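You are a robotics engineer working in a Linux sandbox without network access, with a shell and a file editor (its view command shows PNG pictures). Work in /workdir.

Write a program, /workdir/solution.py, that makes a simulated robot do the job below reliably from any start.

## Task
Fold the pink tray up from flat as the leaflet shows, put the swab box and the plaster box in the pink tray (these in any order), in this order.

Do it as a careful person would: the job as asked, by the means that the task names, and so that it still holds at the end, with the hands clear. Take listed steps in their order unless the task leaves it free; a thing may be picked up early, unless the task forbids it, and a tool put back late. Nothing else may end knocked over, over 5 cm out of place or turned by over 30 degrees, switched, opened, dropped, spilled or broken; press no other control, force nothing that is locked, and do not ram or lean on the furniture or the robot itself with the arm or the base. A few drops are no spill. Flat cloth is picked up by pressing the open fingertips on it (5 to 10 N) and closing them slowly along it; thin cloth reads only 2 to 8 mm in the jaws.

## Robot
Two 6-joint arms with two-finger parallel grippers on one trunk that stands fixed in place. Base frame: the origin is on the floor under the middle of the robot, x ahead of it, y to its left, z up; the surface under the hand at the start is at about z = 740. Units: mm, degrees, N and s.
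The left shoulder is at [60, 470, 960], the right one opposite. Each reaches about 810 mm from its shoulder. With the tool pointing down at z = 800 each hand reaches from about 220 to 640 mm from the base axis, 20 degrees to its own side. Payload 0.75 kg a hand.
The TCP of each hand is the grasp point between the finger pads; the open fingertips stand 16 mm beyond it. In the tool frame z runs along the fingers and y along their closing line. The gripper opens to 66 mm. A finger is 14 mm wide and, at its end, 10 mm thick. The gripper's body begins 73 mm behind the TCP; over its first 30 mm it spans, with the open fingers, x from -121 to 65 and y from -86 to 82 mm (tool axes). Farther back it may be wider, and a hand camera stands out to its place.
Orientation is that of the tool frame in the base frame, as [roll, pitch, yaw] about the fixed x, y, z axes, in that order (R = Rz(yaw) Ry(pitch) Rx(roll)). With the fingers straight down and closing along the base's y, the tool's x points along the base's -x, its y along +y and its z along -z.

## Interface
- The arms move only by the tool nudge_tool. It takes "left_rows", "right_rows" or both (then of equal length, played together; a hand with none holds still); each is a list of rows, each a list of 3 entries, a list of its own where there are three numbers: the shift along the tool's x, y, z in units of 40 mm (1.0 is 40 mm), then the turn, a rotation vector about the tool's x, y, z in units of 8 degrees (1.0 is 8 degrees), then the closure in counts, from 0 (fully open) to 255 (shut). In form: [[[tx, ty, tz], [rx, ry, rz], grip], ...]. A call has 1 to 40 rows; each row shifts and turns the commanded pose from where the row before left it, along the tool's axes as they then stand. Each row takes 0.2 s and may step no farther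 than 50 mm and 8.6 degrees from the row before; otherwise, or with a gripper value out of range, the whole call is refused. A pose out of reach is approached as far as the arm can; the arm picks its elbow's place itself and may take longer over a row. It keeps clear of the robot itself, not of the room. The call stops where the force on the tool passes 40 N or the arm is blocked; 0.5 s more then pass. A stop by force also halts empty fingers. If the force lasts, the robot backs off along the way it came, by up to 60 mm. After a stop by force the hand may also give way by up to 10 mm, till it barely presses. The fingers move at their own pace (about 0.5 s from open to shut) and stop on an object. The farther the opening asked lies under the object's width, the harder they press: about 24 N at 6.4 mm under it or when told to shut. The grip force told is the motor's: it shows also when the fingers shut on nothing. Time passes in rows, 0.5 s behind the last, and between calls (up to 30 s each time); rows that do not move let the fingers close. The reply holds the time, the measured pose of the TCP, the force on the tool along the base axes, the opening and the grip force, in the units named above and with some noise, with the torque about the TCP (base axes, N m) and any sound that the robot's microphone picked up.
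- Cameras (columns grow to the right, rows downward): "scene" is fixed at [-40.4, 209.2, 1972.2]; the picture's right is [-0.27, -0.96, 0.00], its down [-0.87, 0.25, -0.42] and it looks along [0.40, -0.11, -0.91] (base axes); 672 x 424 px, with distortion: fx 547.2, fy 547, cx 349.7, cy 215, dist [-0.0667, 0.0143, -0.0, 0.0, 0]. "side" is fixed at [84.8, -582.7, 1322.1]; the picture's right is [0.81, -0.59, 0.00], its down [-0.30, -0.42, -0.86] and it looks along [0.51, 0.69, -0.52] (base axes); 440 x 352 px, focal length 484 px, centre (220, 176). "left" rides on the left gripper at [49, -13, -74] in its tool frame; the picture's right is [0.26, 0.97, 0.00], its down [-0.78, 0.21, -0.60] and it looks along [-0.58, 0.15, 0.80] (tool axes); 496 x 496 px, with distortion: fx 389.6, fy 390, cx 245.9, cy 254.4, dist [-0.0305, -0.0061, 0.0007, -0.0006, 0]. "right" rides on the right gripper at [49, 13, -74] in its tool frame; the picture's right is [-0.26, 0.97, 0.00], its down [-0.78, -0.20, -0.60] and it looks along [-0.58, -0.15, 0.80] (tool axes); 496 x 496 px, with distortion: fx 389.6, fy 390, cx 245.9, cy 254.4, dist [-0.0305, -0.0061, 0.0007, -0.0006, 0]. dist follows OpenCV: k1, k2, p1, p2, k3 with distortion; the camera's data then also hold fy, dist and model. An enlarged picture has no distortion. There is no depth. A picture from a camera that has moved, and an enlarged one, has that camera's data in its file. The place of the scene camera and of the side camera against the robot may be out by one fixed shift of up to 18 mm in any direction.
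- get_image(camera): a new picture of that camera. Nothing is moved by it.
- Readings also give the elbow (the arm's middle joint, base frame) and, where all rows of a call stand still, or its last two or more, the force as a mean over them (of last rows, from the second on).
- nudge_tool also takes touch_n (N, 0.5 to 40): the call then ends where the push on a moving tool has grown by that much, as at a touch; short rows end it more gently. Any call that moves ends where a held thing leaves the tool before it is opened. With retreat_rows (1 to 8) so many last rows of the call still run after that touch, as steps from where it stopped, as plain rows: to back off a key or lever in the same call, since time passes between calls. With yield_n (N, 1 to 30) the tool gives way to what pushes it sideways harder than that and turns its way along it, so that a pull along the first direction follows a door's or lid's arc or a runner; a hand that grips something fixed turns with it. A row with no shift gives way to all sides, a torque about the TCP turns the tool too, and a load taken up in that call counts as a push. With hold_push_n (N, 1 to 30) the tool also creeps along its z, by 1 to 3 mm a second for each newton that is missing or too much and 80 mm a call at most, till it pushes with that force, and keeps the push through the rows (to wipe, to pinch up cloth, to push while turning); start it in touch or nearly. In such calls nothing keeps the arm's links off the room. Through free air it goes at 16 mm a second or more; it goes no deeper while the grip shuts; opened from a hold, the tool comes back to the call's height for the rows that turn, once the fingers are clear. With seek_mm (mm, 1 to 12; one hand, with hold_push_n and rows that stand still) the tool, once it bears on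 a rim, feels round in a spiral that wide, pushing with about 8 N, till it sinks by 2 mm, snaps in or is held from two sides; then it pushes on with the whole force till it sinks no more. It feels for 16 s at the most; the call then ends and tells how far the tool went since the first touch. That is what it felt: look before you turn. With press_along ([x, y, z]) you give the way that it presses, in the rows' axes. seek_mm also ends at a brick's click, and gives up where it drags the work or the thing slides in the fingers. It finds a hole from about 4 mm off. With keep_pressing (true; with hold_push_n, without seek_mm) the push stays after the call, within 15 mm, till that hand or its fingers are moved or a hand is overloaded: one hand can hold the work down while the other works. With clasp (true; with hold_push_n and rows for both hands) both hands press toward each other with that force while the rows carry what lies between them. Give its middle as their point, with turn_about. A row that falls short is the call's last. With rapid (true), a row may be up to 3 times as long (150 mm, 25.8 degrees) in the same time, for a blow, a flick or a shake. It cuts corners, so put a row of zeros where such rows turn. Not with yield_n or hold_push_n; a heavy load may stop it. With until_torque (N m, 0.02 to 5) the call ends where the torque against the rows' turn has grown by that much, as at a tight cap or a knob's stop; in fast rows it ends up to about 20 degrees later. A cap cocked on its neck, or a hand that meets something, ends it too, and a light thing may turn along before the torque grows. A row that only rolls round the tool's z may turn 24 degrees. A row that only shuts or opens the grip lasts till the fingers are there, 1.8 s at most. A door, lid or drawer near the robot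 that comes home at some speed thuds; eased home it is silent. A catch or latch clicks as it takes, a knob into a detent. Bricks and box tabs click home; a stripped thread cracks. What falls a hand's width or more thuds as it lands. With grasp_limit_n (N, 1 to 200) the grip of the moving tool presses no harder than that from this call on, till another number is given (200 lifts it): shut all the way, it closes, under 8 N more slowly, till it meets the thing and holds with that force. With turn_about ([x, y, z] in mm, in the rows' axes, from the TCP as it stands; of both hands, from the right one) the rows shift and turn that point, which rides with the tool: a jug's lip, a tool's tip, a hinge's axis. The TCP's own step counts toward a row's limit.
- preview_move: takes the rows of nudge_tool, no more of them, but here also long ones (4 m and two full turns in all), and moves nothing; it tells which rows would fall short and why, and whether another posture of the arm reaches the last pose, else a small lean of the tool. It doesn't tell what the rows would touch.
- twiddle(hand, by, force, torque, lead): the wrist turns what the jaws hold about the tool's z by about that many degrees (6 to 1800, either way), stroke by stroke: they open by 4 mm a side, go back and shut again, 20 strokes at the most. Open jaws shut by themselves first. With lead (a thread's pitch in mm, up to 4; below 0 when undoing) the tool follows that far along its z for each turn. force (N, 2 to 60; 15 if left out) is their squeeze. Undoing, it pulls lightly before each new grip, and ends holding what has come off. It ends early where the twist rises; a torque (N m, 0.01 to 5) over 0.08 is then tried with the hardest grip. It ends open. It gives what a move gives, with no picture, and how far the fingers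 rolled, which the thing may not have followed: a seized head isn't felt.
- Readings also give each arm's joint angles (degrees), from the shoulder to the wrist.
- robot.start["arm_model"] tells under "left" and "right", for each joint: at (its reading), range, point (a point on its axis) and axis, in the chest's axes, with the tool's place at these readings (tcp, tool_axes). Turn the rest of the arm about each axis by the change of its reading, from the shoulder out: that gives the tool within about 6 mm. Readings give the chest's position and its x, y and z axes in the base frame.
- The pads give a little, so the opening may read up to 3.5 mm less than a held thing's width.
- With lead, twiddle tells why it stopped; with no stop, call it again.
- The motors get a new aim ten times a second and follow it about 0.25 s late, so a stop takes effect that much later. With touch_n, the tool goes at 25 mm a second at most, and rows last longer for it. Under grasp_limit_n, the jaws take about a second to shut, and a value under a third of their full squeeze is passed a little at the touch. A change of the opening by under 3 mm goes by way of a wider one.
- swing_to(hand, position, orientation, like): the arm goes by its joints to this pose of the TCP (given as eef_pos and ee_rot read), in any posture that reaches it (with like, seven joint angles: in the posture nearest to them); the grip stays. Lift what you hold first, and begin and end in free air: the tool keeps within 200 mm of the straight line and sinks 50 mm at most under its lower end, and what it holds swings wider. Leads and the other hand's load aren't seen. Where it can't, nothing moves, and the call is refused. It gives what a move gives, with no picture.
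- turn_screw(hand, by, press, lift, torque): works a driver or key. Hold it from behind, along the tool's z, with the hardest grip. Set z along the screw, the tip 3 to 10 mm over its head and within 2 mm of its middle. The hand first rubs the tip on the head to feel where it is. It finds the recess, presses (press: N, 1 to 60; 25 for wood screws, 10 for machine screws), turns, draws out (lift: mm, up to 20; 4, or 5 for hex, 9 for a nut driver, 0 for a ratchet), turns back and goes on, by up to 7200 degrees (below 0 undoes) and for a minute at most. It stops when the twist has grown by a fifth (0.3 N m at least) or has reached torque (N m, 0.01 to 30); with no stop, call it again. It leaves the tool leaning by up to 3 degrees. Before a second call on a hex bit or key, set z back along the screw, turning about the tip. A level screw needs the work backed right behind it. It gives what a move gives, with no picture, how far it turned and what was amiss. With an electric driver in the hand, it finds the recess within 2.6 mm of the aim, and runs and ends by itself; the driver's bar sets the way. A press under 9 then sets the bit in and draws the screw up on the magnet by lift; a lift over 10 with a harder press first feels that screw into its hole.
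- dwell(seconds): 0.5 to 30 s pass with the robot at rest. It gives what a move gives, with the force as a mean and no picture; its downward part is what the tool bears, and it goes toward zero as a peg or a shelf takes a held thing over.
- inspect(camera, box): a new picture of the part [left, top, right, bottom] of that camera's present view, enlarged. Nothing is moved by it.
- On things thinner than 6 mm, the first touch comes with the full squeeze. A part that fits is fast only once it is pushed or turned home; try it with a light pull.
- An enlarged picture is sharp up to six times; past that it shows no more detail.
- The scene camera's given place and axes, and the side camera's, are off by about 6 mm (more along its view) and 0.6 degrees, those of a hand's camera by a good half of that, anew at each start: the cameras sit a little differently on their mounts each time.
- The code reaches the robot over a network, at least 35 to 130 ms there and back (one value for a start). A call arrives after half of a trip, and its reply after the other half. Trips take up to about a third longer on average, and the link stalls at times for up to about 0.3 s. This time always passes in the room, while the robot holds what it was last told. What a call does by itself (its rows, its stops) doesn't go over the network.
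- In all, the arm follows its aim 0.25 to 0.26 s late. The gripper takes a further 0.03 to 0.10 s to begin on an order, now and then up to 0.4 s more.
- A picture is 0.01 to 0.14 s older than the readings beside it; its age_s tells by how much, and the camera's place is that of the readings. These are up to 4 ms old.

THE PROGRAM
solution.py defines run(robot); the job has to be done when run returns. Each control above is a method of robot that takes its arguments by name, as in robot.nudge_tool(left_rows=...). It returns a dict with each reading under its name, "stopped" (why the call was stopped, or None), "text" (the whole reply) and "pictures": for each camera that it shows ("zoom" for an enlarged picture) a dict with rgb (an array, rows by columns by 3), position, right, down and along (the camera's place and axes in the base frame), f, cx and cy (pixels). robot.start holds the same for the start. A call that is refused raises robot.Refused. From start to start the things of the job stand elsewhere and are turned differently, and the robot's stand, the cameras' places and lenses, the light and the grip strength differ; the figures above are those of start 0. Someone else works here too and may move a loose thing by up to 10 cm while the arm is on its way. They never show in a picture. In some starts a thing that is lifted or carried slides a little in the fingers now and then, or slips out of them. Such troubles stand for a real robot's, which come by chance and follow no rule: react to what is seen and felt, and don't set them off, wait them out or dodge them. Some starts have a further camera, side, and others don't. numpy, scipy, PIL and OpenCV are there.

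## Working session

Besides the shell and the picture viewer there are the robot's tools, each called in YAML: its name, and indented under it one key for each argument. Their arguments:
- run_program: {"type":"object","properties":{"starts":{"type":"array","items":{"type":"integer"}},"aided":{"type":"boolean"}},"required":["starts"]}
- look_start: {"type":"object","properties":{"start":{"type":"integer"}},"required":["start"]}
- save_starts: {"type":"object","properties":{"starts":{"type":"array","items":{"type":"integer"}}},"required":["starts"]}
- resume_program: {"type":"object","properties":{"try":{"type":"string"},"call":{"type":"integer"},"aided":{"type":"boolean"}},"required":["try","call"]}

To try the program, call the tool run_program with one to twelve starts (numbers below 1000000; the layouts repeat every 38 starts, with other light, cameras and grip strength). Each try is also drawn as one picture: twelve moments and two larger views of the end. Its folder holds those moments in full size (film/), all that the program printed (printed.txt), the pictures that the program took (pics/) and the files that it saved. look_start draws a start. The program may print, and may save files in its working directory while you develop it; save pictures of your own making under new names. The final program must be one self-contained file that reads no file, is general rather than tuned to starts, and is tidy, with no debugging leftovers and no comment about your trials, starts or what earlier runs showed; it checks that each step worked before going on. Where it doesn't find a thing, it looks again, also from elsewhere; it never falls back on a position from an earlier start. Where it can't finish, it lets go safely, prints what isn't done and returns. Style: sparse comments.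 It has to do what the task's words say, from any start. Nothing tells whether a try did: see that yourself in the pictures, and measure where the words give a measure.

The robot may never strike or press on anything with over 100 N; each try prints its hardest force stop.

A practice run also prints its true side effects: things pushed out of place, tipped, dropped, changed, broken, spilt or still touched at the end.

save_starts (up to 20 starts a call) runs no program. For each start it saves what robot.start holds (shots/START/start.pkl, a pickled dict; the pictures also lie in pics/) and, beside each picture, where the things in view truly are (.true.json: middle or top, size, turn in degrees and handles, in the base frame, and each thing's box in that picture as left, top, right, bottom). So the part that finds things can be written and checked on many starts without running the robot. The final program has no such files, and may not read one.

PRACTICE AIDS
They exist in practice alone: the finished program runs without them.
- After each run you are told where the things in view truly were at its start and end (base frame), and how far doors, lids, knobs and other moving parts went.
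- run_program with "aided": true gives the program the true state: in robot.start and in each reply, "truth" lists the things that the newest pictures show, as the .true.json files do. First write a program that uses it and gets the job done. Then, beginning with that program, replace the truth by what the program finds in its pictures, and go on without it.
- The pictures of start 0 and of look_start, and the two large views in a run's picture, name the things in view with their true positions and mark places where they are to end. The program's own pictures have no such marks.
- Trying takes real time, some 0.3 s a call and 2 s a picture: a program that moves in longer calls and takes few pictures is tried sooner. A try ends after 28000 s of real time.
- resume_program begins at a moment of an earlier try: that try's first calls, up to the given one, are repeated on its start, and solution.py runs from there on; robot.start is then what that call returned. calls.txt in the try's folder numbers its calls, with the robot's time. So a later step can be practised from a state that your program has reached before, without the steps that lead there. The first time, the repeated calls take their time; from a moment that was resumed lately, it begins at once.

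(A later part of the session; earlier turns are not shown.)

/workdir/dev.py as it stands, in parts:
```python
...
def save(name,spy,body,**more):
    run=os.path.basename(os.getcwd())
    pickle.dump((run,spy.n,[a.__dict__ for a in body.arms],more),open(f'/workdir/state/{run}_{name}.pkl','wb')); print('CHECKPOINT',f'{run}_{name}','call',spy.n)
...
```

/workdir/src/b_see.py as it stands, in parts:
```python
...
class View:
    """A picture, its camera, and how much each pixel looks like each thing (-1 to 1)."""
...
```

```bash
cd /workdir; cat tools/rolls.py; for s in 2:243:270 28:347:372 11:208:230 15:232:258 ; do IFS=: read a b c <<< $s; echo "## $a"; awk -v b=$b -v c=$c '$1>=b-4 && $1<=c' runs/058_start$a/calls.log | cut -c1-190; done
```

```text
"""rolls.py RUN.. : each roll as tip u,z : outer/top/inner (ear)"""
import sys,glob,re,numpy as np
for run in sys.argv[1].split(','):
  for d in sorted(glob.glob(f'/workdir/runs/{run}_start*'),key=lambda d:int(d.split('start')[1])):
    if sys.argv[2:] and d.split('start')[1] not in sys.argv[2:]: continue
    rows=[];
    def flush():
        if len(rows)>3: print(d.split('/')[-1].replace('_start','/'),rows[0][0],rows[0][1],' '.join(r[2] for r in rows[1:11]),'..',' '.join(r[3] for r in rows[11:15:2]),rows[-1][3])
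        rows.clear()
    for l in open(d+'/calls.log'):
        m=re.match(r'(\d+) (?:roll|pinch)_flap:\d+ (\w)\[(.*?)\] e.*? F\[(.*?)\] w(\d+) \| \[.*?\] \[(.*?)\]',l)
        if not m: flush(); continue
        p=np.array(m[3].split(),float); A=np.array(m[6].split(),float).astype(int); R=m[2]=='r'; f=A[9:12] if R else A[6:9]; e=max(A[[3,5]] if R else A[[2,4]]); F=float(m[4].split()[2])
        a=f'{f[0]}/{f[1]}/{f[2]}'
        rows.append((m[1],m[2],f'{abs(p[0])-float(m[5])/2:.0f},{p[2]:.0f}:{a}'+(f'e{e}' if e>96 else '')+(f'F{-F:.0f}' if F<-9 else ''),a))
    flush()
## 2
239 lift_flap:936 r[188 -1 83] e[-0 -2 -2] F[-1 1 3] w0 | [394 -38 -87] [82 79 84 88 88 88 0 0 0 6 9 -1]
240 from_hand:597 l[-424 -84 171] e[-0 -0 1] F[-1 -4 1] w0 r[168 106 146] e[-0 -1 -3] F[-3 3 0] w66 | [393 -38 -87] [82 79 84 88 88 88 0 0 0 6 9 -1]
242 park:575 r[374 -119 172] e[-1 -1 2] F[-0 -3 -0] w66 | [393 -38 -87] [82 79 84 88 88 88 0 0 0 6 9 -1]
244 hold:817 l[-33 2 6] e[1 2 2] F[-3 -0 -20] w0 | [396 -41 -87] [82 79 84 88 88 88 0 0 0 6 9 -1]
245 roll_flap:950 r[214 1 83] e[2 2 -1] F[-1 3 -1] w0 | [396 -41 -87] [82 79 84 88 88 88 0 0 0 6 9 -1]
246 roll_flap:953 r[197 -2 5] e[4 -1 -2] F[-4 3 -1] w0 | [396 -41 -87] [82 79 84 88 88 88 0 0 0 6 9 -1]
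247 roll_flap:959 r[178 2 62] e[4 1 -2] F[-4 2 -1] w66 | [396 -41 -87] [82 79 84 87 88 88 0 0 0 27 52 14]
248 roll_flap:968 r[144 3 68] e[0 2 -1] F[-1 1 -1] w66 | [396 -41 -87] [82 79 84 87 88 88 0 0 0 55 57 13]
250 roll_flap:968 r[116 2 66] e[3 1 -1] F[-4 2 -1] w66 | [396 -41 -87] [82 79 84 88 88 88 0 0 0 80 51 11]
251 roll_flap:968 r[102 2 64] e[2 1 -0] F[-3 3 -2] w66 | [396 -41 -87] [82 79 84 92 88 95 0 0 0 90 56 13]
252 roll_flap:968 r[94 3 49] e[1 2 1] F[-3 4 -5] w62 | [396 -41 -87] [82 80 84 103 88 99 0 0 0 92 59 36]
253 roll_flap:968 r[84 3 37] e[-1 1 -0] F[-2 2 -3] w43 | [396 -41 -87] [82 81 84 95 88 95 0 0 0 91 62 58]
254 roll_flap:968 r[81 2 29] e[-2 0 1] F[-2 2 -3] w31 | [396 -41 -87] [82 82 84 89 88 89 0 0 0 88 67 69]
255 roll_flap:968 r[82 2 16] e[0 1 -1] F[-2 3 -2] w26 | [396 -40 -87] [83 82 84 90 88 90 0 0 0 89 63 89]
256 roll_flap:968 r[85 2 7] e[2 0 -3] F[1 0 -1] w23 | [397 -40 -87] [83 83 84 89 88 89 0 0 0 89 61 100]
257 pinch_flap:989 r[91 -3 7] e[0 -5 -5] F[6 -4 -0] w5 | [396 -40 -87] [83 83 84 90 88 90 0 0 0 90 62 118]
258 pinch_flap:992 r[91 -3 7] e[-0 0 -0] F[3 -4 -0] w5 | [396 -40 -87] [83 83 84 90 88 90 0 0 0 90 61 119]
259 pinch_flap:994 r[91 -3 6] e[-0 0 1] F[-2 -0 -14] w6 | [396 -40 -87] [83 83 84 90 88 90 0 0 0 90 61 119]
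260 pinch_flap:996 r[90 -5 6] e[-0 -2 0] F[-0 1 0] w10 | [396 -40 -87] [83 83 84 90 88 90 0 0 0 90 58 119]
261 pinch_flap:989 r[91 -1 12] e[-0 -3 -0] F[-0 1 1] w5 | [397 -40 -87] [83 83 84 90 88 90 0 0 0 90 58 122]
262 pinch_flap:992 r[91 -1 11] e[-0 0 -0] F[2 -4 -1] w5 | [397 -40 -87] [83 83 84 90 88 90 0 0 0 90 57 122]
263 pinch_flap:994 r[91 -1 10] e[-0 0 1] F[-0 -2 -17] w6 | [397 -40 -87] [83 83 84 90 88 90 0 0 0 90 58 122]
264 pinch_flap:996 r[90 -2 10] e[-1 -1 0] F[-1 2 -0] w10 | [397 -40 -87] [83 83 84 90 88 90 0 0 0 90 56 120]
265 pinch_flap:989 r[91 -0 12] e[0 -2 -0] F[-3 5 -5] w5 | [397 -40 -87] [83 83 84 90 88 90 0 0 0 90 57 123]
266 pinch_flap:992 r[91 -0 12] e[-0 0 -0] F[1 -2 -1] w5 | [397 -40 -87] [83 83 84 90 88 90 0 0 0 90 57 123]
267 pinch_flap:994 r[90 0 11] e[-1 0 1] F[1 -0 -20] w6 | [397 -40 -87] [83 83 84 90 88 90 0 0 0 90 58 121]
268 pinch_flap:996 r[90 -1 10] e[-0 -1 -1] F[-2 2 -2] w10 | [397 -40 -87] [83 83 84 90 88 90 0 0 0 90 57 120]
269 pinch_flap:999 r[84 -0 18] e[1 -0 -0] F[-2 2 0] w66 | [397 -40 -87] [82 79 84 87 88 87 0 0 0 61 34 73]
270 pinch_flap:1001 r[83 -0 85] e[1 -0 -0] F[0 1 2] w66 | [397 -40 -87] [82 79 84 87 88 87 0 0 0 51 34 73]
## 28
343 lift_flap:936 r[190 0 81] e[2 -1 -4] F[-0 0 1] w0 | [390 -44 -89] [82 80 86 90 91 90 0 0 0 6 17 -0]
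344 from_hand:597 l[-451 -93 172] e[-1 -2 2] F[-2 -3 -0] w0 r[169 105 145] e[0 -2 -3] F[-2 4 0] w66 | [390 -43 -89] [82 80 86 90 91 90 0 0 0 6 17 -0]
346 park:575 r[349 -111 172] e[-1 -1 2] F[0 -4 1] w66 | [390 -43 -89] [82 80 86 90 91 90 0 0 0 6 17 -0]
348 hold:817 l[-33 3 6] e[1 3 2] F[0 1 -19] w0 | [392 -47 -89] [82 80 86 90 91 90 0 0 0 6 17 -0]
349 roll_flap:950 r[211 1 82] e[1 3 -1] F[-3 3 1] w0 | [393 -47 -89] [82 80 86 90 91 90 0 0 0 6 17 -0]
350 roll_flap:953 r[197 -2 8] e[5 -1 -3] F[-5 5 -2] w0 | [393 -47 -89] [82 80 86 90 91 90 0 0 0 1 22 3]
351 roll_flap:959 r[178 3 61] e[4 2 -3] F[-4 2 -1] w66 | [393 -47 -89] [82 80 86 90 91 90 0 0 0 30 57 12]
352 roll_flap:968 r[145 3 69] e[1 2 -0] F[-2 1 0] w66 | [393 -47 -89] [82 80 86 90 91 90 0 0 0 62 53 8]
354 roll_flap:968 r[117 2 64] e[3 0 -1] F[-3 3 -1] w66 | [393 -47 -89] [82 80 86 90 91 90 0 0 0 85 51 7]
355 roll_flap:968 r[105 2 61] e[3 0 -2] F[-3 3 -1] w66 | [393 -47 -89] [82 80 86 105 91 101 0 0 0 92 60 9]
356 roll_flap:968 r[95 3 50] e[0 1 1] F[-6 4 -7] w60 | [393 -47 -89] [82 81 86 116 91 111 0 0 0 94 66 23]
357 roll_flap:968 r[85 4 46] e[-1 2 7] F[-7 5 -13] w40 | [393 -47 -89] [82 82 86 106 91 108 0 0 0 93 51 50]
358 roll_flap:968 r[81 5 40] e[-3 4 10] F[-8 6 -17] w31 | [393 -47 -89] [81 82 86 101 91 103 0 0 0 92 29 85]
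359 roll_flap:968 r[85 3 16] e[3 1 -3] F[-8 4 -5] w25 | [393 -46 -89] [82 82 86 93 91 92 0 0 0 91 53 98]
360 roll_flap:968 r[87 4 11] e[0 0 0] F[0 -1 0] w26 | [393 -47 -89] [82 82 86 89 91 89 0 0 0 89 57 98]
361 pinch_flap:989 r[92 3 9] e[1 2 -3] F[0 -2 -0] w6 | [393 -44 -89] [83 83 86 90 91 90 0 0 0 90 63 117]
362 pinch_flap:992 r[92 4 9] e[-0 0 -0] F[-1 1 -4] w6 | [393 -44 -89] [83 83 86 90 91 90 0 0 0 90 63 117]
363 pinch_flap:994 r[92 3 9] e[0 -0 2] F[1 0 -15] w6 | [393 -44 -89] [83 83 86 90 91 90 0 0 0 90 63 117]
364 pinch_flap:996 r[94 4 9] e[1 0 -0] F[1 0 2] w10 | [394 -47 -89] [83 83 86 90 91 90 0 0 0 90 58 117]
365 pinch_flap:989 r[96 -1 10] e[5 -2 -2] F[-1 -2 -0] w5 | [391 -47 -90] [83 83 86 90 91 90 0 0 0 90 59 121]
366 pinch_flap:992 r[95 0 9] e[-0 1 -0] F[4 -4 0] w5 | [392 -47 -90] [83 83 86 90 91 90 0 0 0 90 58 121]
367 pinch_flap:994 r[96 1 8] e[0 1 1] F[0 -1 -16] w6 | [392 -47 -90] [83 83 86 90 91 90 0 0 0 90 59 121]
368 pinch_flap:996 r[97 0 8] e[1 -0 0] F[-0 -1 0] w10 | [390 -51 -89] [83 83 86 90 91 90 0 0 0 90 56 119]
369 pinch_flap:989 r[94 1 10] e[4 -0 -2] F[-4 4 -0] w5 | [391 -46 -89] [83 83 85 90 91 90 0 0 -0 90 58 121]
370 pinch_flap:992 r[93 2 8] e[-1 1 -1] F[4 -2 -4] w5 | [392 -45 -89] [83 83 85 90 91 90 0 0 -0 90 58 122]
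371 pinch_flap:994 r[93 3 5] e[0 0 -1] F[1 -0 -16] w6 | [392 -45 -89] [83 83 85 90 91 90 0 0 -0 90 59 120]
372 pinch_flap:996 r[94 2 3] e[1 -0 -2] F[-2 2 -2] w10 | [392 -47 -89] [83 83 85 90 90 90 0 0 -0 90 55 120]
## 11
204 lift_flap:936 r[189 2 76] e[2 0 -9] F[0 0 3] w0 | [393 104 -91] [83 81 91 86 91 91 0 0 -0 4 18 0]
205 from_hand:597 l[-278 -121 172] e[1 -0 2] F[-1 -3 -0] w0 r[169 107 144] e[1 0 -5] F[-3 3 0] w66 | [392 104 -91] [83 81 91 86 91 91 0 0 -0 4 18 0]
207 park:575 r[519 -107 173] e[-2 1 3] F[1 -4 0] w66 | [392 104 -91] [83 81 91 86 91 91 0 0 -0 4 18 0]
209 hold:817 l[-33 1 6] e[1 0 2] F[-1 -1 -19] w0 | [393 103 -91] [83 81 91 86 91 91 0 0 -0 4 18 0]
210 roll_flap:950 r[213 -0 80] e[4 0 -4] F[-2 1 -1] w0 | [393 103 -91] [83 81 91 86 91 91 0 0 -0 4 18 0]
211 roll_flap:953 r[194 0 4] e[3 1 -3] F[-6 4 -2] w0 | [393 103 -91] [83 81 91 86 91 91 0 0 -0 3 19 0]
212 roll_flap:959 r[178 6 61] e[4 4 -3] F[-6 3 -0] w66 | [393 103 -91] [83 81 91 86 90 91 0 0 -0 30 53 10]
213 roll_flap:968 r[147 6 63] e[4 4 -6] F[-4 1 -1] w66 | [393 103 -91] [83 81 91 86 90 91 0 0 -0 52 64 10]
215 roll_flap:968 r[118 4 64] e[2 2 0] F[-6 2 -1] w66 | [393 103 -91] [82 81 91 88 90 91 0 0 -0 80 55 7]
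216 roll_flap:968 r[106 3 62] e[2 1 -1] F[-6 3 -2] w66 | [393 103 -91] [82 81 91 91 90 92 0 0 -0 90 61 9]
217 roll_flap:968 r[97 3 50] e[2 1 2] F[-8 6 -3] w58 | [393 103 -91] [83 82 91 101 90 99 0 0 -0 92 75 16]
218 roll_flap:968 r[88 3 41] e[2 1 2] F[-6 3 -5] w39 | [393 103 -91] [84 85 91 96 90 97 0 0 -0 91 78 38]
219 roll_flap:968 r[84 2 31] e[-0 0 0] F[-5 3 -3] w28 | [393 103 -91] [85 85 91 90 90 90 0 0 -0 88 96 37]
220 roll_flap:968 r[83 3 25] e[1 1 3] F[-7 3 -6] w24 | [393 103 -91] [86 86 91 90 90 90 0 0 -0 90 102 42]
221 roll_flap:968 r[84 3 8] e[2 1 -3] F[4 -4 -1] w23 | [393 103 -91] [86 86 91 90 90 90 0 0 -0 90 102 56]
222 pinch_flap:989 r[93 3 10] e[2 1 -2] F[1 1 7] w6 | [393 103 -91] [84 84 91 90 90 90 0 0 -0 90 72 108]
223 pinch_flap:992 r[92 2 9] e[-0 -0 -1] F[6 -4 -3] w6 | [393 103 -91] [84 84 91 90 90 90 0 0 -0 90 72 108]
224 pinch_flap:994 r[92 3 6] e[-0 0 -1] F[1 -1 -16] w6 | [393 103 -91] [84 84 91 90 90 90 0 0 -0 90 88 93]
225 pinch_flap:996 r[93 3 4] e[0 0 -3] F[-3 2 -4] w10 | [393 103 -91] [84 84 91 90 90 90 0 0 -0 90 88 93]
226 pinch_flap:999 r[86 2 10] e[2 -1 -4] F[2 -2 0] w66 | [393 103 -91] [84 84 91 90 90 90 0 0 -0 89 88 93]
227 pinch_flap:1001 r[86 2 76] e[2 -1 -9] F[1 1 2] w66 | [393 103 -91] [84 84 91 90 90 90 0 0 -0 89 88 93]
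228 from_hand:597 l[-280 -119 171] e[-0 -0 1] F[-2 -3 0] w0 r[168 105 151] e[0 -2 2] F[-4 3 1] w66 | [392 104 -91] [84 84 91 90 90 90 0 0 -0 89 88 93]
230 park:575 r[519 -110 171] e[-2 -1 1] F[2 -3 0] w66 | [392 104 -91] [84 84 91 90 90 90 0 0 -0 89 88 93]
## 15
228 lift_flap:936 r[189 -2 84] e[1 -3 -1] F[-0 1 2] w0 | [395 -47 -90] [81 80 84 90 88 90 0 0 -0 7 10 -1]
229 from_hand:597 l[-444 -109 171] e[-0 1 1] F[-0 -4 0] w0 r[165 106 146] e[-3 -1 -2] F[-1 4 -0] w66 | [395 -46 -90] [81 80 84 90 88 89 0 0 -0 7 10 -1]
231 park:575 r[352 -116 172] e[-4 2 2] F[2 -4 1] w66 | [395 -46 -90] [81 80 84 90 88 89 0 0 -0 7 10 -1]
233 hold:817 l[-35 5 6] e[-0 5 1] F[-2 -1 -21] w0 | [397 -49 -90] [81 80 84 90 88 89 0 0 -0 7 10 -1]
234 roll_flap:950 r[209 -0 81] e[-2 1 -2] F[-0 3 -1] w0 | [397 -48 -90] [81 80 84 90 88 89 0 0 -0 7 10 -1]
235 roll_flap:953 r[196 -2 5] e[3 -1 -2] F[-4 3 -2] w0 | [397 -48 -90] [81 80 84 90 88 89 0 0 -0 7 10 -1]
236 roll_flap:959 r[177 3 62] e[3 2 -2] F[-5 2 -0] w66 | [397 -48 -90] [81 80 84 90 88 89 0 0 -0 29 49 15]
237 roll_flap:968 r[142 3 66] e[-1 2 -3] F[-3 4 -0] w66 | [397 -48 -90] [81 80 84 90 88 89 0 0 -0 56 59 13]
239 roll_flap:968 r[117 0 65] e[3 -1 -0] F[-4 1 -1] w66 | [397 -48 -90] [81 80 84 90 88 89 0 0 -0 78 54 11]
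240 roll_flap:968 r[105 1 61] e[2 -1 -2] F[-3 3 -2] w66 | [397 -48 -90] [81 80 84 90 88 89 0 0 -0 85 64 13]
241 roll_flap:968 r[94 1 50] e[-0 -0 1] F[-4 3 -3] w60 | [397 -48 -90] [82 81 84 100 88 100 0 0 -0 92 69 22]
242 roll_flap:968 r[86 2 39] e[-1 1 1] F[-3 2 -3] w40 | [397 -48 -90] [83 83 84 95 88 95 0 0 -0 91 73 45]
243 roll_flap:968 r[84 2 29] e[-1 1 -1] F[-1 2 -2] w29 | [397 -48 -90] [84 84 84 89 88 89 0 0 -0 88 84 55]
244 roll_flap:968 r[82 2 20] e[-1 1 -0] F[-3 4 -1] w25 | [397 -48 -90] [85 85 84 90 88 90 0 0 -0 89 92 57]
245 roll_flap:968 r[82 3 11] e[-1 2 1] F[-0 0 -5] w23 | [398 -48 -90] [85 85 84 90 88 90 0 0 -0 90 96 60]
246 pinch_flap:989 r[91 1 11] e[0 -1 -1] F[6 -3 -1] w6 | [397 -48 -90] [84 84 84 90 88 90 0 0 -0 90 71 109]
247 pinch_flap:992 r[91 1 11] e[0 0 -0] F[5 -5 -1] w6 | [397 -48 -90] [84 84 84 90 88 90 0 0 -0 90 71 109]
248 pinch_flap:994 r[91 1 10] e[-0 0 1] F[0 2 -13] w6 | [397 -48 -90] [84 84 84 90 88 90 0 0 -0 90 84 97]
249 pinch_flap:996 r[92 1 9] e[1 -0 -1] F[-2 3 -1] w10 | [397 -48 -90] [84 84 84 90 88 90 0 0 -0 89 83 96]
250 pinch_flap:989 r[91 -2 11] e[1 -3 -1] F[1 1 -0] w6 | [397 -49 -90] [84 84 84 90 88 90 0 0 -0 90 82 98]
251 pinch_flap:992 r[91 -1 11] e[-0 1 -0] F[0 -3 -1] w6 | [397 -49 -90] [84 84 84 90 88 90 0 0 -0 90 82 99]
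252 pinch_flap:994 r[91 -0 8] e[0 0 -1] F[0 -1 -16] w6 | [397 -49 -90] [84 84 84 90 88 90 0 0 -0 90 89 91]
253 pinch_flap:996 r[92 -1 5] e[1 -1 -3] F[-3 3 -1] w10 | [397 -49 -90] [84 84 84 90 88 90 0 0 -0 89 88 92]
254 pinch_flap:999 r[87 -2 13] e[3 -2 -3] F[-2 2 1] w66 | [397 -49 -90] [84 84 84 90 88 90 0 0 -0 89 88 92]
255 pinch_flap:1001 r[85 -2 84] e[2 -1 -1] F[-1 1 3] w66 | [397 -49 -90] [84 84 84 90 88 90 0 0 -0 89 88 92]
256 from_hand:597 l[-446 -113 172] e[-1 2 2] F[-0 -2 0] w0 r[169 105 146] e[1 -2 -3] F[-1 3 -0] w66 | [398 -49 -90] [84 84 84 90 88 90 0 0 -0 89 88 92]
258 park:575 r[352 -119 172] e[-3 -1 2] F[-0 -3 0] w66 | [398 -49 -90] [84 84 84 90 88 90 0 0 -0 89 88 92]
```

```bash
cd /workdir; python tools/rolls.py 052,056,057,058 2>&1 | cut -c1-230 | grep -v "^058/2 [2-5][0-9][0-9] r .*:[0-9]*/[0-9]*/[4-7][0-9] .*xx" | head -50
```

```text
Traceback (most recent call last):
  File "/workdir/tools/rolls.py", line 10, in <module>
    for l in open(d+'/calls.log'):
             ~~~~^^^^^^^^^^^^^^^^
FileNotFoundError: [Errno 2] No such file or directory: '/workdir/runs/052_start16/calls.log'
```

```bash
cd /workdir; python tools/rolls.py 057,058 2>&1 | cut -c1-200 | awk '{split($4,a,/[:\/]/); if (a[4]+0<16) print}'
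```

```text
057/2 259 r 194,10:8/12/0 145,62:33/47/11 112,68:61/50/10 83,63:85/48/9 74,63:92/56/10e106 66,52:94/64/24e118 66,48:93/60/39e111F16 64,41:92/32/82e104F16 72,21:91/64/86 72,8:89/62/97 .. 90/66/114 90/6
057/3 204 r 194,5:5/16/0 144,60:27/55/11 111,65:53/64/10 84,64:78/59/8 70,64:90/60/9 66,52:91/75/17 66,43:91/77/35e100 67,33:88/95/36 70,23:90/103/44 71,8:90/103/56 .. 90/77/104 90/88/92 89/87/92
057/3 238 l 194,6:7/9/-1 145,62:28/49/12 113,67:53/56/12 84,62:76/58/11 72,64:86/62/11 63,49:91/84/11 64,40:91/83/34e98 67,31:88/93/42 66,20:89/99/48 72,11:89/100/59 .. 90/72/108 90/87/93 89/88/93
057/4 280 r 195,5:6/12/-1 145,61:30/50/11 113,66:55/57/11 85,63:80/54/10 71,63:91/59/11 67,51:92/72/20e100 66,40:90/93/25 68,31:89/101/33 68,23:91/103/40 70,8:90/103/55 .. 90/73/108 90/82/98 89/82/97
057/4 320 l 196,6:6/11/0 145,62:31/49/13 112,66:58/54/11 83,63:83/49/9 72,63:91/58/11 66,50:91/83/11 65,41:91/84/28e99 68,30:89/99/33 71,21:90/102/45 72,9:90/103/55 .. 90/73/108 90/88/93 89/88/93
057/9 214 r 196,4:0/19/3 145,62:31/54/10 114,68:57/55/10 84,64:81/55/9 72,63:91/59/10 65,51:93/65/26e112 65,42:92/48/65e102 70,31:90/68/69 72,19:90/72/79 75,9:89/70/89 .. 90/73/107 90/74/106 51/42/62
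057/9 294 r 114,61:49/75/8 140,57:48/68/7 111,68:51/68/7 82,64:67/74/8 70,63:66/82/14 61,52:73/72/33e101 62,48:79/80/27e104F16 64,49:92/77/17e101F37 64,50:92/75/18e105 ..  92/75/18
057/9 314 r 99,62:62/74/7 142,56:51/68/7 111,68:51/68/7 83,64:67/73/7 70,63:69/81/13 61,52:75/70/36e99 64,47:74/68/46e99F17 68,30:88/93/45 70,20:89/97/54 70,10:89/100/58 .. 90/73/107 90/89/92 89/89/92
057/9 348 l 192,9:7/13/0 144,63:28/51/11 111,65:50/64/10 84,65:75/60/8 70,63:85/67/10 66,50:86/88/10 65,44:91/84/25e101 67,31:88/97/39 66,23:90/98/46 70,9:90/102/56 .. 90/74/106 90/88/92 89/88/92
057/22 206 r 195,4:5/14/-1 146,61:28/52/11 112,64:52/63/11 85,64:80/54/8 71,64:90/60/10 65,52:92/65/28e103 66,39:89/80/41 67,32:88/86/45 70,21:90/97/52 70,10:90/101/55 .. 90/72/108 90/83/98 89/83/96
057/22 246 l 196,4:5/12/-1 146,61:28/53/12 112,65:54/61/12 85,63:79/56/10 70,63:90/60/10 63,49:90/83/11 64,40:91/80/33e98 66,31:90/100/29 71,23:90/101/44 72,13:90/101/55 .. 90/81/99 90/87/94 89/88/93
057/30 210 r 194,5:5/13/0 145,60:26/54/13 114,63:47/67/12 86,64:74/60/9 69,64:87/64/10 64,52:91/66/26e97 66,39:90/80/40 68,31:88/91/44 71,19:89/98/54 69,10:89/100/56 .. 90/72/108 90/88/93 89/87/93
057/30 244 l 194,10:4/17/3 144,61:32/50/11 111,67:59/53/10 83,64:84/48/8 72,63:91/58/10 64,49:91/85/9e98 65,41:91/81/32e98 69,31:89/99/32 70,18:90/100/49 73,10:90/100/58 .. 90/73/107 90/79/101 89/81/9
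058/2 245 r 197,5:6/9/-1 145,62:27/52/14 111,68:55/57/13 83,66:80/51/11 69,64:90/56/13 63,49:92/59/36e103 62,37:91/62/58 66,29:88/67/69 69,16:89/63/89 74,7:89/61/100 .. 90/62/118 90/61/119 51/34/73
058/3 205 r 197,4:5/14/0 144,62:27/54/11 112,67:53/59/10 83,65:77/58/9 70,63:86/64/10 64,50:91/78/15e99 66,40:89/91/25 66,30:89/101/33 69,19:89/101/50 71,8:89/101/58 .. 90/75/106 90/88/93 89/87/92
058/3 252 l 195,9:8/11/0 145,62:28/52/12 112,68:55/56/11 84,65:80/52/10 71,62:89/60/11 66,49:91/82/12 66,39:88/92/27 70,31:88/92/42 70,19:90/91/58 72,9:89/93/66 .. 90/72/108 90/87/94 89/86/93
058/11 210 r 194,4:3/19/0 145,61:30/53/10 114,63:52/64/10 85,64:80/55/7 73,62:90/61/9 68,50:92/75/16e101 68,41:91/78/38e97 70,31:88/96/37 71,25:90/102/42 72,8:90/102/56 .. 90/72/108 90/88/93 89/88/93
058/11 246 l 195,6:2/17/2 144,62:30/53/11 111,68:57/56/11 81,65:85/47/8 71,63:91/58/10 65,48:91/83/11 66,40:91/87/27 68,31:88/95/36 70,20:90/95/53 78,9:90/92/72F15 .. 90/72/109 90/88/93 89/88/93
058/15 234 r 196,5:7/10/-1 144,62:29/49/15 109,66:56/59/13 84,65:78/54/11 72,61:85/64/13 64,50:92/69/22e100 66,39:91/73/45 70,29:88/84/55 70,20:89/92/57 70,11:90/96/60 .. 90/71/109 90/84/97 89/88/92
058/15 273 l 197,4:5/9/-1 144,62:24/51/16 110,67:50/62/14 81,65:75/58/13 68,65:86/60/13 62,47:88/84/15 64,39:89/82/35 64,29:88/95/39 70,18:89/95/57 72,10:89/95/65 .. 90/72/108 90/88/92 89/87/92
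058/28 349 r 197,8:1/22/3 145,61:30/57/12 112,69:62/53/8 84,64:85/51/7 72,61:92/60/9e105 65,50:94/66/23e116 65,46:93/51/50e108F13 66,40:92/29/85e103F17 72,16:91/53/98 74,11:89/57/98 .. 90/63/117 90/63
058/31 189 r 195,4:3/19/0 145,60:27/55/11 113,63:49/67/10 84,65:78/57/7 70,62:88/63/9 64,49:91/77/15e98 66,38:91/94/25 68,30:89/101/33 70,17:89/101/50 70,9:90/104/54 .. 90/72/108 90/84/97 89/88/92
058/31 229 l 195,5:4/15/0 144,63:30/54/10 112,67:55/59/10 82,64:82/52/8 71,64:91/57/9 64,48:91/85/9 66,39:90/84/32 68,31:88/96/33 71,20:90/96/52 74,10:89/98/62 .. 90/72/108 90/87/94 89/89/92
```

```bash
cd /workdir; ls runs/058_start3/ runs/058_start3/pics | tail -20; grep -n -A4 "pack swab" runs/058_start3/log.txt | cut -c1-220; awk '$1>=290 && $1<=298' runs/058_start3/calls.log | cut -c1-200; sed -n 291,298p runs/058_start3/calls.txt | cut -c1-200
```

```text
405_left.json
405_left.png
407_zoom.json
407_zoom.png
408_scene.json
408_scene.png
409_zoom.json
409_zoom.png
410_zoom.json
410_zoom.png
412_left.json
412_left.png
414_zoom.json
414_zoom.png
415_scene.json
415_scene.png
416_zoom.json
416_zoom.png
417_zoom.json
417_zoom.png
52:277-286 t819 pack swab box left 1 0 -38  
53-    see [386 66 -95] d[-13.3 18.1 -0.8] true[85 85 90 90 90 90 89 86 93 89 87 92]  m0.90 
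54-    boxes [386 109 85 54 86 36] m0.99 d[1 3 -0] z760 t0 [568 67 -8 54 86 36] m0.99 d[1 -1 -1] z758 t0
55-slide_box: the plaster box is not where it was
56-291-295 t857 slide_box plaster box left  [538 77 -8 54 86 36] FAILED 
292 from_hand:597 l[-30 167 90] e[-1 2 -2] F[-1 -2 -1] w66 | [399 48 -95] [85 85 90 90 90 90 89 86 93 89 87 92] [398 88 760 85 0] [580 50 758 173 0]
294 let_go:755 l[-29 166 89] e[-1 1 -3] F[-1 -2 -2] w66 | [399 48 -95] [85 85 90 90 90 90 89 86 93 89 87 92] [398 88 760 85 0] [580 50 758 173 0]
295 park:575 l[-324 -130 172] e[-0 0 2] F[-1 -3 -0] w66 | [399 48 -94] [85 85 90 90 90 90 89 86 93 89 87 92] [398 88 760 85 0] [580 50 758 173 0]
291 825.4 s inspect
292 850.0 s nudge_tool
293 850.1 s get_image
294 851.8 s nudge_tool
295 856.8 s nudge_tool
296 856.9 s inspect
297 857.4 s get_image
298 858.1 s inspect
```

View /workdir/runs/058_start3/pics/412_left.png

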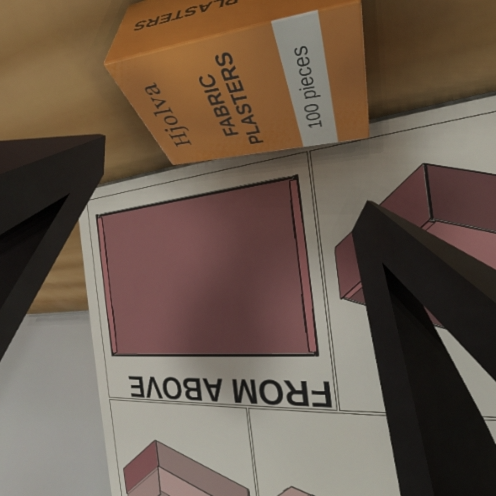

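```bash
cd /workdir; grep -h "hover" runs/05[78]*/log.txt | tr -d '\n' | tr -s ' '; echo; grep cal runs/058_start3/log.txt | cut -c1-150; cat runs/058_start3/pics/412_left.json | tr -d ' \n' | cut -c1-600
```

```text
 hover d[3.1 5.4 -0.6] m1.00 hover d[0.5 0.7 -0.3] m0.99 hover d[0.0 0.3 0.0] m0.99 hover d[0.0 0.0 -0.4] m0.99 hover d[1.2 2.6 0.4] m0.96 hover d[0.0 0.0 0.6] m0.96 hover d[-1.4 -0.3 0.4] m0.97 hover d[-0.6 1.3 1.0] m0.98 hover d[-4.8 -3.4 -0.3] m0.84 hover d[-3.8 0.0 -0.6] m0.94 hover d[-1.9 1.0 0.0] m0.97 hover d[0.0 -0.6 -0.4] m1.00 hover d[-1.0 -3.4 1.1] m0.93 hover d[-1.0 0.0 -0.6] m0.99 hover d[-0.3 0.7 0.7] m0.91 hover d[0.0 0.9 0.3] m0.85 hover d[-3.5 0.0 -0.8] m0.94 hover d[-1.0 -0.3 0.1] m0.99 hover d[0.0 -4.3 1.4] m0.97 hover d[-1.0 2.7 0.8] m0.99 hover d[0.0 -2.9 -1.0] m0.91 hover d[1.2 0.7 0.0] m0.98 hover d[-0.5 -2.7 -1.0] m0.97 hover d[1.1 4.4 0.3] m0.99 hover d[4.8 -5.5 0.4] m1.00 hover d[4.5 -5.7 0.2] m1.00 hover d[4.1 -5.4 0.4] m1.00 hover d[-0.6 0.0 0.0] m0.43 hover d[-0.8 0.6 0.3] m0.54 hover d[-1.0 -0.1 -1.0] m0.53 hover d[-1.0 0.6 -2.2] m0.49 hover d[-0.7 1.2 -0.2] m0.49 hover d[-0.9 1.5 -1.6] m0.49 hover d[-1.4 0.3 0.2] m0.98 hover d[-1.2 0.0 -1.2] m0.91 hover d[2.4 0.3 0.2] m0.99 hover d[-1.1 0.6 -0.4] m0.95 hover d[-2.6 -4.8 1.4] m0.97
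  cal left 3 off[-1.5 0.1 0.0 1.0 1.0 2.0] sag[0.01 0.03 -0.04 -0.00] bp[1.2 24.1 -0.2] mp[-1.0 2.4 0.3]
  cal right 3 off[-0.3 -0.5 -0.3 -0.2 1.5 3.3] sag[-0.00 0.03 0.01 0.16] bp[-13.4 19.6 1.9] mp[3.0 0.3 -1.7]
  cal left 10 off[-0.8 -0.1 -0.0 0.8 0.8 2.7] sag[-0.01 0.09 0.26 0.10] bp[-3.8 21.6 0.9] mp[-1.9 3.4 3.0]
  cal right 10 off[-0.4 -0.8 1.0 -0.4 0.8 3.4] sag[0.02 -0.07 0.19 0.23] bp[-13.2 23.8 0.5] mp[3.6 0.0 -6.0]
END calls 371 t1159 real 1684 cpu 257 clicks 4
{"position":[488.2,99.8,892.5],"right":[0.368,0.9182,-0.147],"down":[0.4695,-0.0469,0.8817],"along":[0.8026,-0.3935,-0.4483],"f":389.6,"cx":245.9,"cy":254.4,"fy":390.0,"dist":[-0.0305,-0.0061,0.0007,-0.0006,0],"model":"radial","age_s":0.031}
```

```bash
cd /workdir; cat > tools/like.py <<'E'
"""like.py out.png pic.png.. : picture and like maps"""
import sys,json,numpy as np,cv2
sys.path.insert(0,'/workdir'); import prog
from PIL import Image
def load(p):
    d=json.load(open(p[:-4]+'.json')); d['rgb']=np.array(Image.open(p).convert('RGB')); return d
if __name__=='__main__':
    rows=[]
    for p in sys.argv[2:]:
        v=prog.View(load(p)); L=v.like
        m=np.stack([L['plaster box'],L['tray'],L['swab box']],2).clip(0,1)*255
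        im=np.hstack([v.image,m]).clip(0,255).astype(np.uint8); rows.append(cv2.resize(im,(720,int(720*im.shape[0]/im.shape[1]))))
    Image.fromarray(np.vstack(rows)).save(sys.argv[1])
E
grep -n "hover" -B1 runs/058_start29/log.txt | head -20 | cut -c1-150; ls runs/058_start29/pics | grep left.png | tr '\n' ' '; python tools/like.py view/l.png runs/058_start3/pics/412_left.png
```

```text
10-    boxes [567 30 -11 54 86 36] m0.96 d[1 1 1] z758 t0 [475 257 2 54 86 36] m0.96 d[-1 -0 4] z759 t2
11:    hover d[-0.6 0.0 0.0] m0.43
--
17-    boxes [567 30 -11 54 86 36] m0.96 d[1 1 1] z758 t0 [468 251 -9 54 86 36] m0.95 d[-1 -0 2] z759 t2
18:    hover d[-0.8 0.6 0.3] m0.54
--
27-    boxes [567 30 -11 54 86 36] m0.96 d[1 1 1] z758 t0 [480 251 -18 54 86 36] m0.97 d[-2 1 3] z759 t2
28:    hover d[-1.0 -0.1 -1.0] m0.53
--
34-    boxes [567 30 -11 54 86 36] m0.96 d[1 1 1] z758 t0 [488 254 -20 54 86 36] m0.97 d[-1 0 3] z759 t2
35:    hover d[-1.0 0.6 -2.2] m0.49
--
41-    boxes [567 30 -11 54 86 36] m0.96 d[0 1 1] z758 t0 [486 250 -26 54 86 36] m0.97 d[-2 0 2] z759 t1
42:    hover d[-0.7 1.2 -0.2] m0.49
--
48-    boxes [567 30 -11 54 86 36] m0.96 d[1 1 1] z758 t0 [494 253 -25 54 86 36] m0.97 d[-1 1 2] z759 t1
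49:    hover d[-0.9 1.5 -1.6] m0.49
000_left.png 006_left.png 009_left.png 011_left.png 064_left.png 107_left.png 167_left.png 209_left.png 246_left.png 286_left.png 
```

View /workdir/view/l.png

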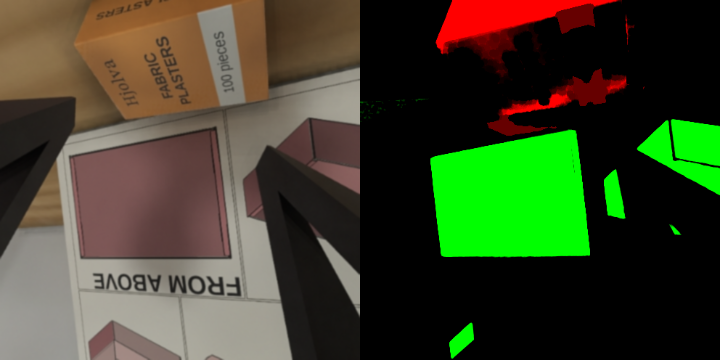

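```bash
cd /workdir; python tools/like.py view/l.png runs/058_start29/pics/064_left.png runs/058_start29/pics/286_left.png; python - <<'E'
import sys; sys.path.insert(0,'tools'); import like,prog,numpy as np
v=prog.View(like.load('runs/058_start3/pics/412_left.png'))
im=v.image; t=np.log(im[...,::2]/im[...,1:2])
for n,(x,y) in dict(top=(185,60),top2=(265,90),top3=(350,70),side=(230,8),wood=(50,100),wood2=(420,50),wood3=(30,290),wood4=(60,30)).items(): print(n,im[y,x].round(),t[y-2:y+3,x-2:x+3].mean((0,1)).round(2))
E
```

```text
top [161. 112.  63.] [ 0.36 -0.58]
top2 [135.  92.  54.] [ 0.38 -0.53]
top3 [118.  80.  49.] [ 0.38 -0.49]
side [136.  86.  42.] [ 0.46 -0.71]
wood [139. 113.  76.] [ 0.21 -0.4 ]
wood2 [83. 62. 38.] [ 0.3  -0.48]
wood3 [37. 34. 30.] [ 0.08 -0.11]
wood4 [120.  93.  60.] [ 0.25 -0.44]
```

View /workdir/view/l.png

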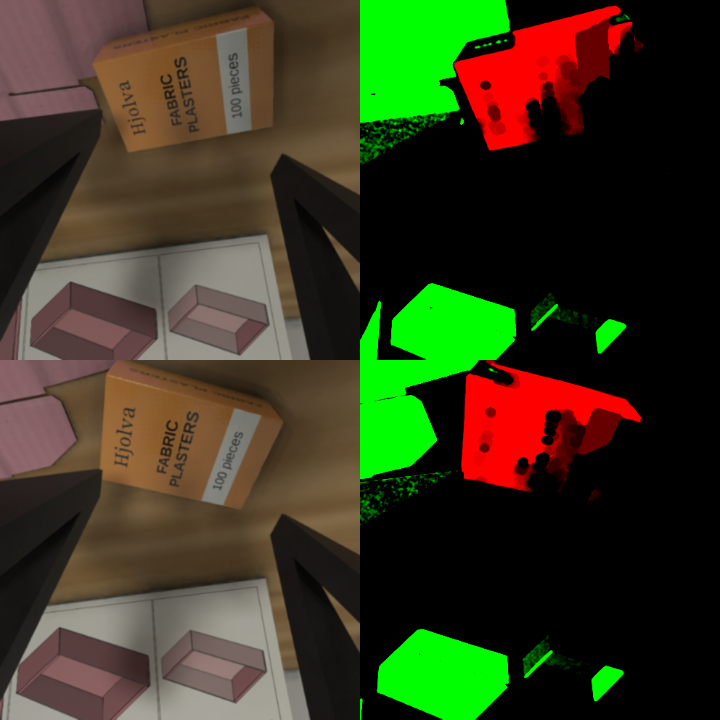

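```bash
cd /workdir; sed -n '/lift_wall right -1/,$p' runs/058_start6/log.txt | cut -c1-170 | grep -v "boxes" | head -40; awk '$1>=171 && $1<=236' runs/058_start6/calls.log | grep -v "park\|from_hand" | cut -c1-175 | sed 's/ 0 0 0 0 0 0\]/]/; s/ -\?0 -\?0 -\?0 -\?0 -\?0 -\?0\]/]/' | head -48
```

```text
148-156 t270 lift_wall right -1 10  BW^64
    see [377 -23 -88] d[-5.5 -0.5 0.4] true[0 29 1 0 1 0 0 1 0 0 -0 -0] 0:+29 1:-29 m0.99 
160-167 t309 fold_wall right -1 168  BW^158 LBE^1 RBE^0
    see [378 -24 -87] d[-5.3 -0.2 -0.0] true[0 83 1 0 -34 -34 0 1 0 0 -0 -0] 0:+83 1:-83 2:-33 3:-35 4:+34 5:+34 m0.98 
  TEXT 176 stopped in row 8 (left hand): the force on the tool passed its limit at 40 N (the readings are from after the stop); the commanded pose is now the measured one
lift_wall: a move was cut short (stopped in row 8 (left hand): the force on the tool passed its limit at 40 N (the readings are from after the stop); the commanded pose i
171-178 t348 lift_wall right 1 6 FAILED 
    see [378 -26 -88] d[-5.3 -0.9 -0.0] true[1 83 1 1 -32 -33 0 1 0 0 -0 -0] 0:+81 1:-81 2:-32 3:-34 4:+32 5:+33 m0.98 
185-193 t384 lift_wall right 1 3  FW^65
    see [378 -26 -89] d[-5.3 -0.9 0.2] true[31 83 1 1 -32 -33 0 1 0 1 -0 -0] 0:+52 1:-51 2:-33 3:-34 4:+32 5:+33 m0.98 
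  TEXT 204 stopped in row 4 (left hand): the force on the tool passed its limit at 40 N (the readings are from after the stop); the commanded pose is now the measured one
fold_wall: a move was cut short (stopped in row 4 (left hand): the force on the tool passed its limit at 40 N (the readings are from after the stop); the commanded pose i
197-206 t430 fold_wall right 1 178 FAILED FW^151 LFE^1 RFE^1
    see [361 -34 -84] d[13.7 -0.5 4.8] true[81 83 -17 -17 -32 -32 0 0 0 0 -0 -0] 0:-14 1:+22 2:-9 3:-13 4:+39 5:+37 m0.73 
  TEXT 219 stopped in row 2 (right hand): the force on the tool passed its limit at 40 N (the readings are from after the stop); the commanded pose is now the measured on
  TEXT 222 stopped in row 2 (right hand): the force on the tool passed its limit at 40 N (the readings are from after the stop); the commanded pose is now the measured on
213-224 t456 drag [377 -31 -90]  
    see [369 -35 -91] d[11.8 -1.1 0.0] true[81 83 -17 -17 -31 -32 0 0 -0 1 -0 -0] 0:-18 1:+19 2:+8 3:+4 4:+23 5:+23 m0.83 
  TEXT 235 stopped in row 2 (left hand): the force on the tool passed its limit at 40 N (the readings are from after the stop); the commanded pose is now the measured one
229-238 t479 drag [377 -31 -90]  
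    see [375 -26 -90] d[9.6 -0.1 -0.2] true[80 83 -17 -17 -32 -32 1 0 -0 0 -0 -0] 0:-19 1:+16 2:+12 3:+17 4:+23 5:+22 m0.86 
243-251 t520 fold_ear right 1 170  FW^86 LFE^172
    see [380 -27 -88] d[10.1 0.5 -0.6] true[76 83 96 -15 -32 -31 0 0 -0 0 -0 -0] 0:-15 1:+13 2:-100 3:+14 4:+25 5:+124 m0.85 
253-260 t556 fold_ear right -1 170  
    see [386 -27 -90] d[10.1 -0.8 -0.6] true[68 83 96 -8 -32 -31 0 0 -0 0 -0 -0] 0:-6 1:+5 2:-100 3:+9 4:+32 5:+126 m0.87 
262-269 t592 fold_ear right -1 170  
    see [392 -29 -91] d[9.7 -1.1 0.2] true[67 83 96 -8 -34 -31 0 0 -0 0 -0 -0] 0:-6 2:-98 3:+5 4:+33 5:+125 m0.87 
271-278 t630 fold_ear right -1 170  
    see [398 -29 -93] d[10.7 -2.1 -0.6] true[66 84 96 -8 -35 -31 0 0 -0 0 -0 -0] 0:-4 2:-103 3:+7 4:+36 5:+127 m0.86 
280-287 t668 fold_ear right -1 170  
    see [404 -30 -95] d[9.7 -1.3 -0.9] true[65 84 96 -8 -36 -31 0 0 -0 0 -0 -0] 0:-6 2:-102 3:+8 4:+37 5:+126 m0.86 
289-296 t704 fold_ear right -1 170  
    see [407 -30 -96] d[7.0 -0.7 -0.9] true[65 84 96 -7 -35 -31 0 0 -0 0 -0 -0] 2:-100 3:+9 4:+36 5:+126 m0.88 
Stopped because an ear does not stay in. Not done: folding the tray, packing the swab box, packing the plaster box.
END calls 298 t711 real 1043 cpu 47 clicks 0
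172 hold:817 l[-9 12 7] e[0 5 -0] F[-5 -4 -18] w0 | [385 -26 -87] [0 83 1 0 -34 -34 0 1 0 0 -0 -0]
173 lift_edge:828 r[15 126 78] e[2 -1 -4] F[-5 6 0] w0 | [385 -26 -87] [0 83 1 0 -34 -34 0 1 0 0 -0 -0]
174 lift_edge:832 r[10 126 5] e[-3 2 3] F[-4 1 -13] w0 | [385 -26 -87] [0 83 1 0 -34 -34 0 1 0 0 -0 -0]
175 lift_edge:838 l[-10 12 7] e[-0 5 -0] F[-2 5 -18] w0 r[8 119 5] e[-4 1 0] F[3 -11 -1] w0 | [385 -26 -87] [0 83 1 0 -33 -34 0 1 0 0 -0 -0]
176 lift_edge:843 r[10 117 8] e[0 0 0] F[-3 4 -0] w0 | [384 -26 -88] [1 83 1 1 -32 -33 0 1 0 0 -0 -0]
177 let_go:755 l[-12 8 82] e[-3 -5 -8] F[1 0 2] w0 r[13 115 79] e[2 -3 -11] F[1 1 2] w0 | [383 -25 -88] [1 83 1 1 -32 -33 0 1 0 0 -0 -0]
186 hold:817 l[-10 9 7] e[0 2 0] F[-5 -4 -15] w0 | [385 -27 -88] [1 83 1 1 -33 -32 0 1 0 0 -0 -0]
187 lift_edge:828 r[14 124 81] e[1 -3 -2] F[-4 6 0] w0 | [385 -27 -88] [1 83 1 1 -33 -32 0 1 0 0 -0 -0]
188 lift_edge:832 r[10 127 4] e[-2 3 3] F[-4 0 -15] w0 | [385 -27 -88] [1 83 1 1 -33 -32 0 1 0 0 -0 -0]
189 lift_edge:838 l[-11 9 7] e[-1 2 -0] F[-3 5 -16] w0 r[9 119 5] e[-3 1 1] F[3 -6 1] w0 | [385 -27 -88] [1 83 1 1 -33 -32 0 1 0 0 -0 -0]
190 lift_edge:843 r[11 113 19] e[-1 0 -5] F[8 -12 2] w0 | [383 -27 -89] [18 83 1 1 -32 -33 0 1 0 1 -0 -0]
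191 lift_edge:843 r[11 92 46] e[-1 4 -1] F[4 -7 -0] w0 | [383 -27 -89] [62 83 1 1 -32 -33 0 1 0 1 -0 -0]
192 lift_edge:845 r[11 90 47] e[-1 4 -0] F[5 -6 -0] w0 | [383 -27 -89] [65 83 1 1 -32 -33 0 1 0 1 -0 -0]
193 lift_wall:867 r[14 121 67] e[2 -1 -8] F[2 -2 2] w0 | [383 -27 -89] [31 83 1 1 -32 -33 0 1 0 1 -0 -0]
198 hold:817 l[-32 -31 6] e[0 4 1] F[-0 0 -15] w0 | [384 -27 -89] [31 83 1 1 -32 -33 0 1 0 1 -0 -0]
199 lift_edge:828 r[30 119 79] e[2 -1 -3] F[-4 5 0] w0 | [384 -27 -89] [31 83 1 1 -32 -33 0 1 0 1 -0 -0]
200 lift_edge:832 r[27 121 10] e[-1 4 -2] F[0 -1 -1] w0 | [384 -27 -89] [31 83 1 1 -32 -33 0 1 0 1 -0 -0]
201 lift_edge:838 l[-32 -31 5] e[-0 4 1] F[-2 5 -14] w0 r[28 112 6] e[0 1 -6] F[5 -9 0] w0 | [384 -27 -89] [33 83 1 1 -32 -33 0 1 0 1 -0 -0]
202 lift_edge:845 r[29 73 28] e[1 2 -7] F[5 -7 2] w0 | [384 -27 -89] [91 83 1 1 -32 -33 0 1 0 1 -0 -0]
203 fold_wall:879 r[30 44 16] e[3 7 13] F[-9 4 -18] w0 | [384 -27 -90] [151 83 -28 -28 -32 -33]
204 fold_wall:883 r[30 43 20] e[0 0 0] F[-2 2 -3] w0 | [382 -27 -90] [147 83 -29 -29 -32 -33]
205 let_go:755 l[-35 -33 83] e[-2 -4 -7] F[-0 -0 2] w0 r[33 41 80] e[3 -2 -10] F[1 -1 2] w0 | [347 -34 -89] [81 83 -17 -17 -32 -32]
214 drag:799 l[-45 9 8] e[-1 3 -4] F[-1 -1 -2] w0 r[44 10 10] e[-1 3 -2] F[0 0 -0] w0 | [347 -34 -89] [81 83 -17 -17 -32 -32]
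215 press:766 l[-45 7 5] e[-1 1 -2] F[-2 -1 -8] w0 r[44 8 6] e[-0 1 -3] F[3 -2 -6] w0 | [347 -34 -89] [81 83 -17 -17 -32 -31]
216 press:766 l[-45 7 5] e[-1 1 -0] F[2 -1 -12] w0 r[44 8 6] e[-0 1 -0] F[0 -1 -11] w0 | [347 -34 -89] [81 83 -17 -17 -32 -31]
217 slide:788 l[-45 7 5] e[0 -1 -0] F[4 5 -11] w0 r[44 8 6] e[0 -0 0] F[-4 6 -10] w0 | [347 -34 -89] [81 83 -17 -17 -32 -31]
218 slide:788 l[-45 8 5] e[-0 -2 0] F[4 7 -10] w0 r[44 10 5] e[-0 -0 -0] F[-3 5 -9] w0 | [348 -34 -89] [81 83 -17 -17 -32 -31]
219 slide:788 l[-45 12 6] e[0 0 0] F[-2 -1 -2] w0 r[43 12 10] e[0 0 0] F[1 -1 -0] w0 | [351 -34 -90] [81 83 -17 -17 -32 -31 1 0 0 0 -0 -0]
220 slide:788 l[-45 12 5] e[0 -6 -0] F[-2 4 -9] w0 r[44 12 5] e[-0 -1 -0] F[-2 6 -24] w0 | [351 -34 -90] [81 83 -17 -17 -32 -31 1 0 0 0 -0 -0]
221 slide:788 l[-45 13 4] e[1 -13 -0] F[8 12 -16] w0 r[43 13 5] e[-0 -4 -0] F[-10 14 -21] w0 | [351 -34 -90] [81 83 -17 -17 -32 -31 1 0 0 0 -0 -0]
222 slide:788 l[-46 21 5] e[0 0 0] F[1 -2 -5] w0 r[44 17 6] e[0 0 0] F[-0 0 -6] w0 | [358 -33 -91] [81 83 -17 -17 -32 -32 0 0 0 1 -0 -0]
223 slide:788 l[-45 21 4] e[0 -11 -0] F[6 8 -12] w0 r[44 17 5] e[2 -3 -0] F[-4 5 -12] w0 | [358 -33 -91] [81 83 -17 -17 -32 -32 0 0 0 1 -0 -0]
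224 slide:788 l[-46 23 5] e[0 -11 0] F[4 7 -12] w0 r[43 18 6] e[2 -3 0] F[-5 6 -12] w0 | [359 -32 -91] [81 83 -17 -17 -31 -32 0 0 0 1 -0 -0]
230 drag:799 l[-44 4 10] e[1 -3 -1] F[0 -0 -2] w0 r[44 4 10] e[0 -2 -2] F[-0 -0 -2] w0 | [357 -34 -91] [81 83 -17 -17 -31 -32 1 0 -0 1 -0 -0]
231 press:766 l[-44 3 6] e[0 -4 -4] F[-2 -1 -6] w0 r[44 4 6] e[0 -2 -3] F[2 -1 -6] w0 | [357 -34 -91] [81 83 -17 -17 -31 -32 1 0 -0 1 -0 -0]
232 press:766 l[-44 3 5] e[0 -4 -0] F[2 1 -13] w0 r[44 3 5] e[0 -3 -0] F[-2 2 -15] w0 | [357 -34 -91] [81 83 -17 -17 -31 -32 1 0 -0 1 -0 -0]
233 slide:788 l[-44 3 5] e[0 -1 -0] F[1 0 -13] w0 r[44 4 5] e[0 -1 0] F[-4 3 -12] w0 | [357 -34 -91] [81 83 -17 -17 -31 -32 1 0 -0 1 -0 -0]
234 slide:788 l[-44 3 5] e[1 -2 0] F[-1 1 -8] w0 r[44 3 6] e[1 -3 0] F[-6 6 -9] w0 | [357 -34 -91] [81 83 -17 -17 -31 -32 1 0 -0 1 -0 -0]
235 slide:788 l[-44 5 9] e[0 0 0] F[0 -1 -1] w0 r[43 6 7] e[0 0 0] F[0 -1 -4] w0 | [359 -32 -91] [81 83 -17 -17 -31 -32 1 0 -0 0 -0 -0]
236 slide:788 l[-46 6 5] e[3 -4 0] F[-2 5 -20] w0 r[42 7 5] e[3 -6 -0] F[-8 9 -16] w0 | [360 -31 -91] [81 83 -17 -17 -31 -32 1 0 -0 0 -0 -0]
```

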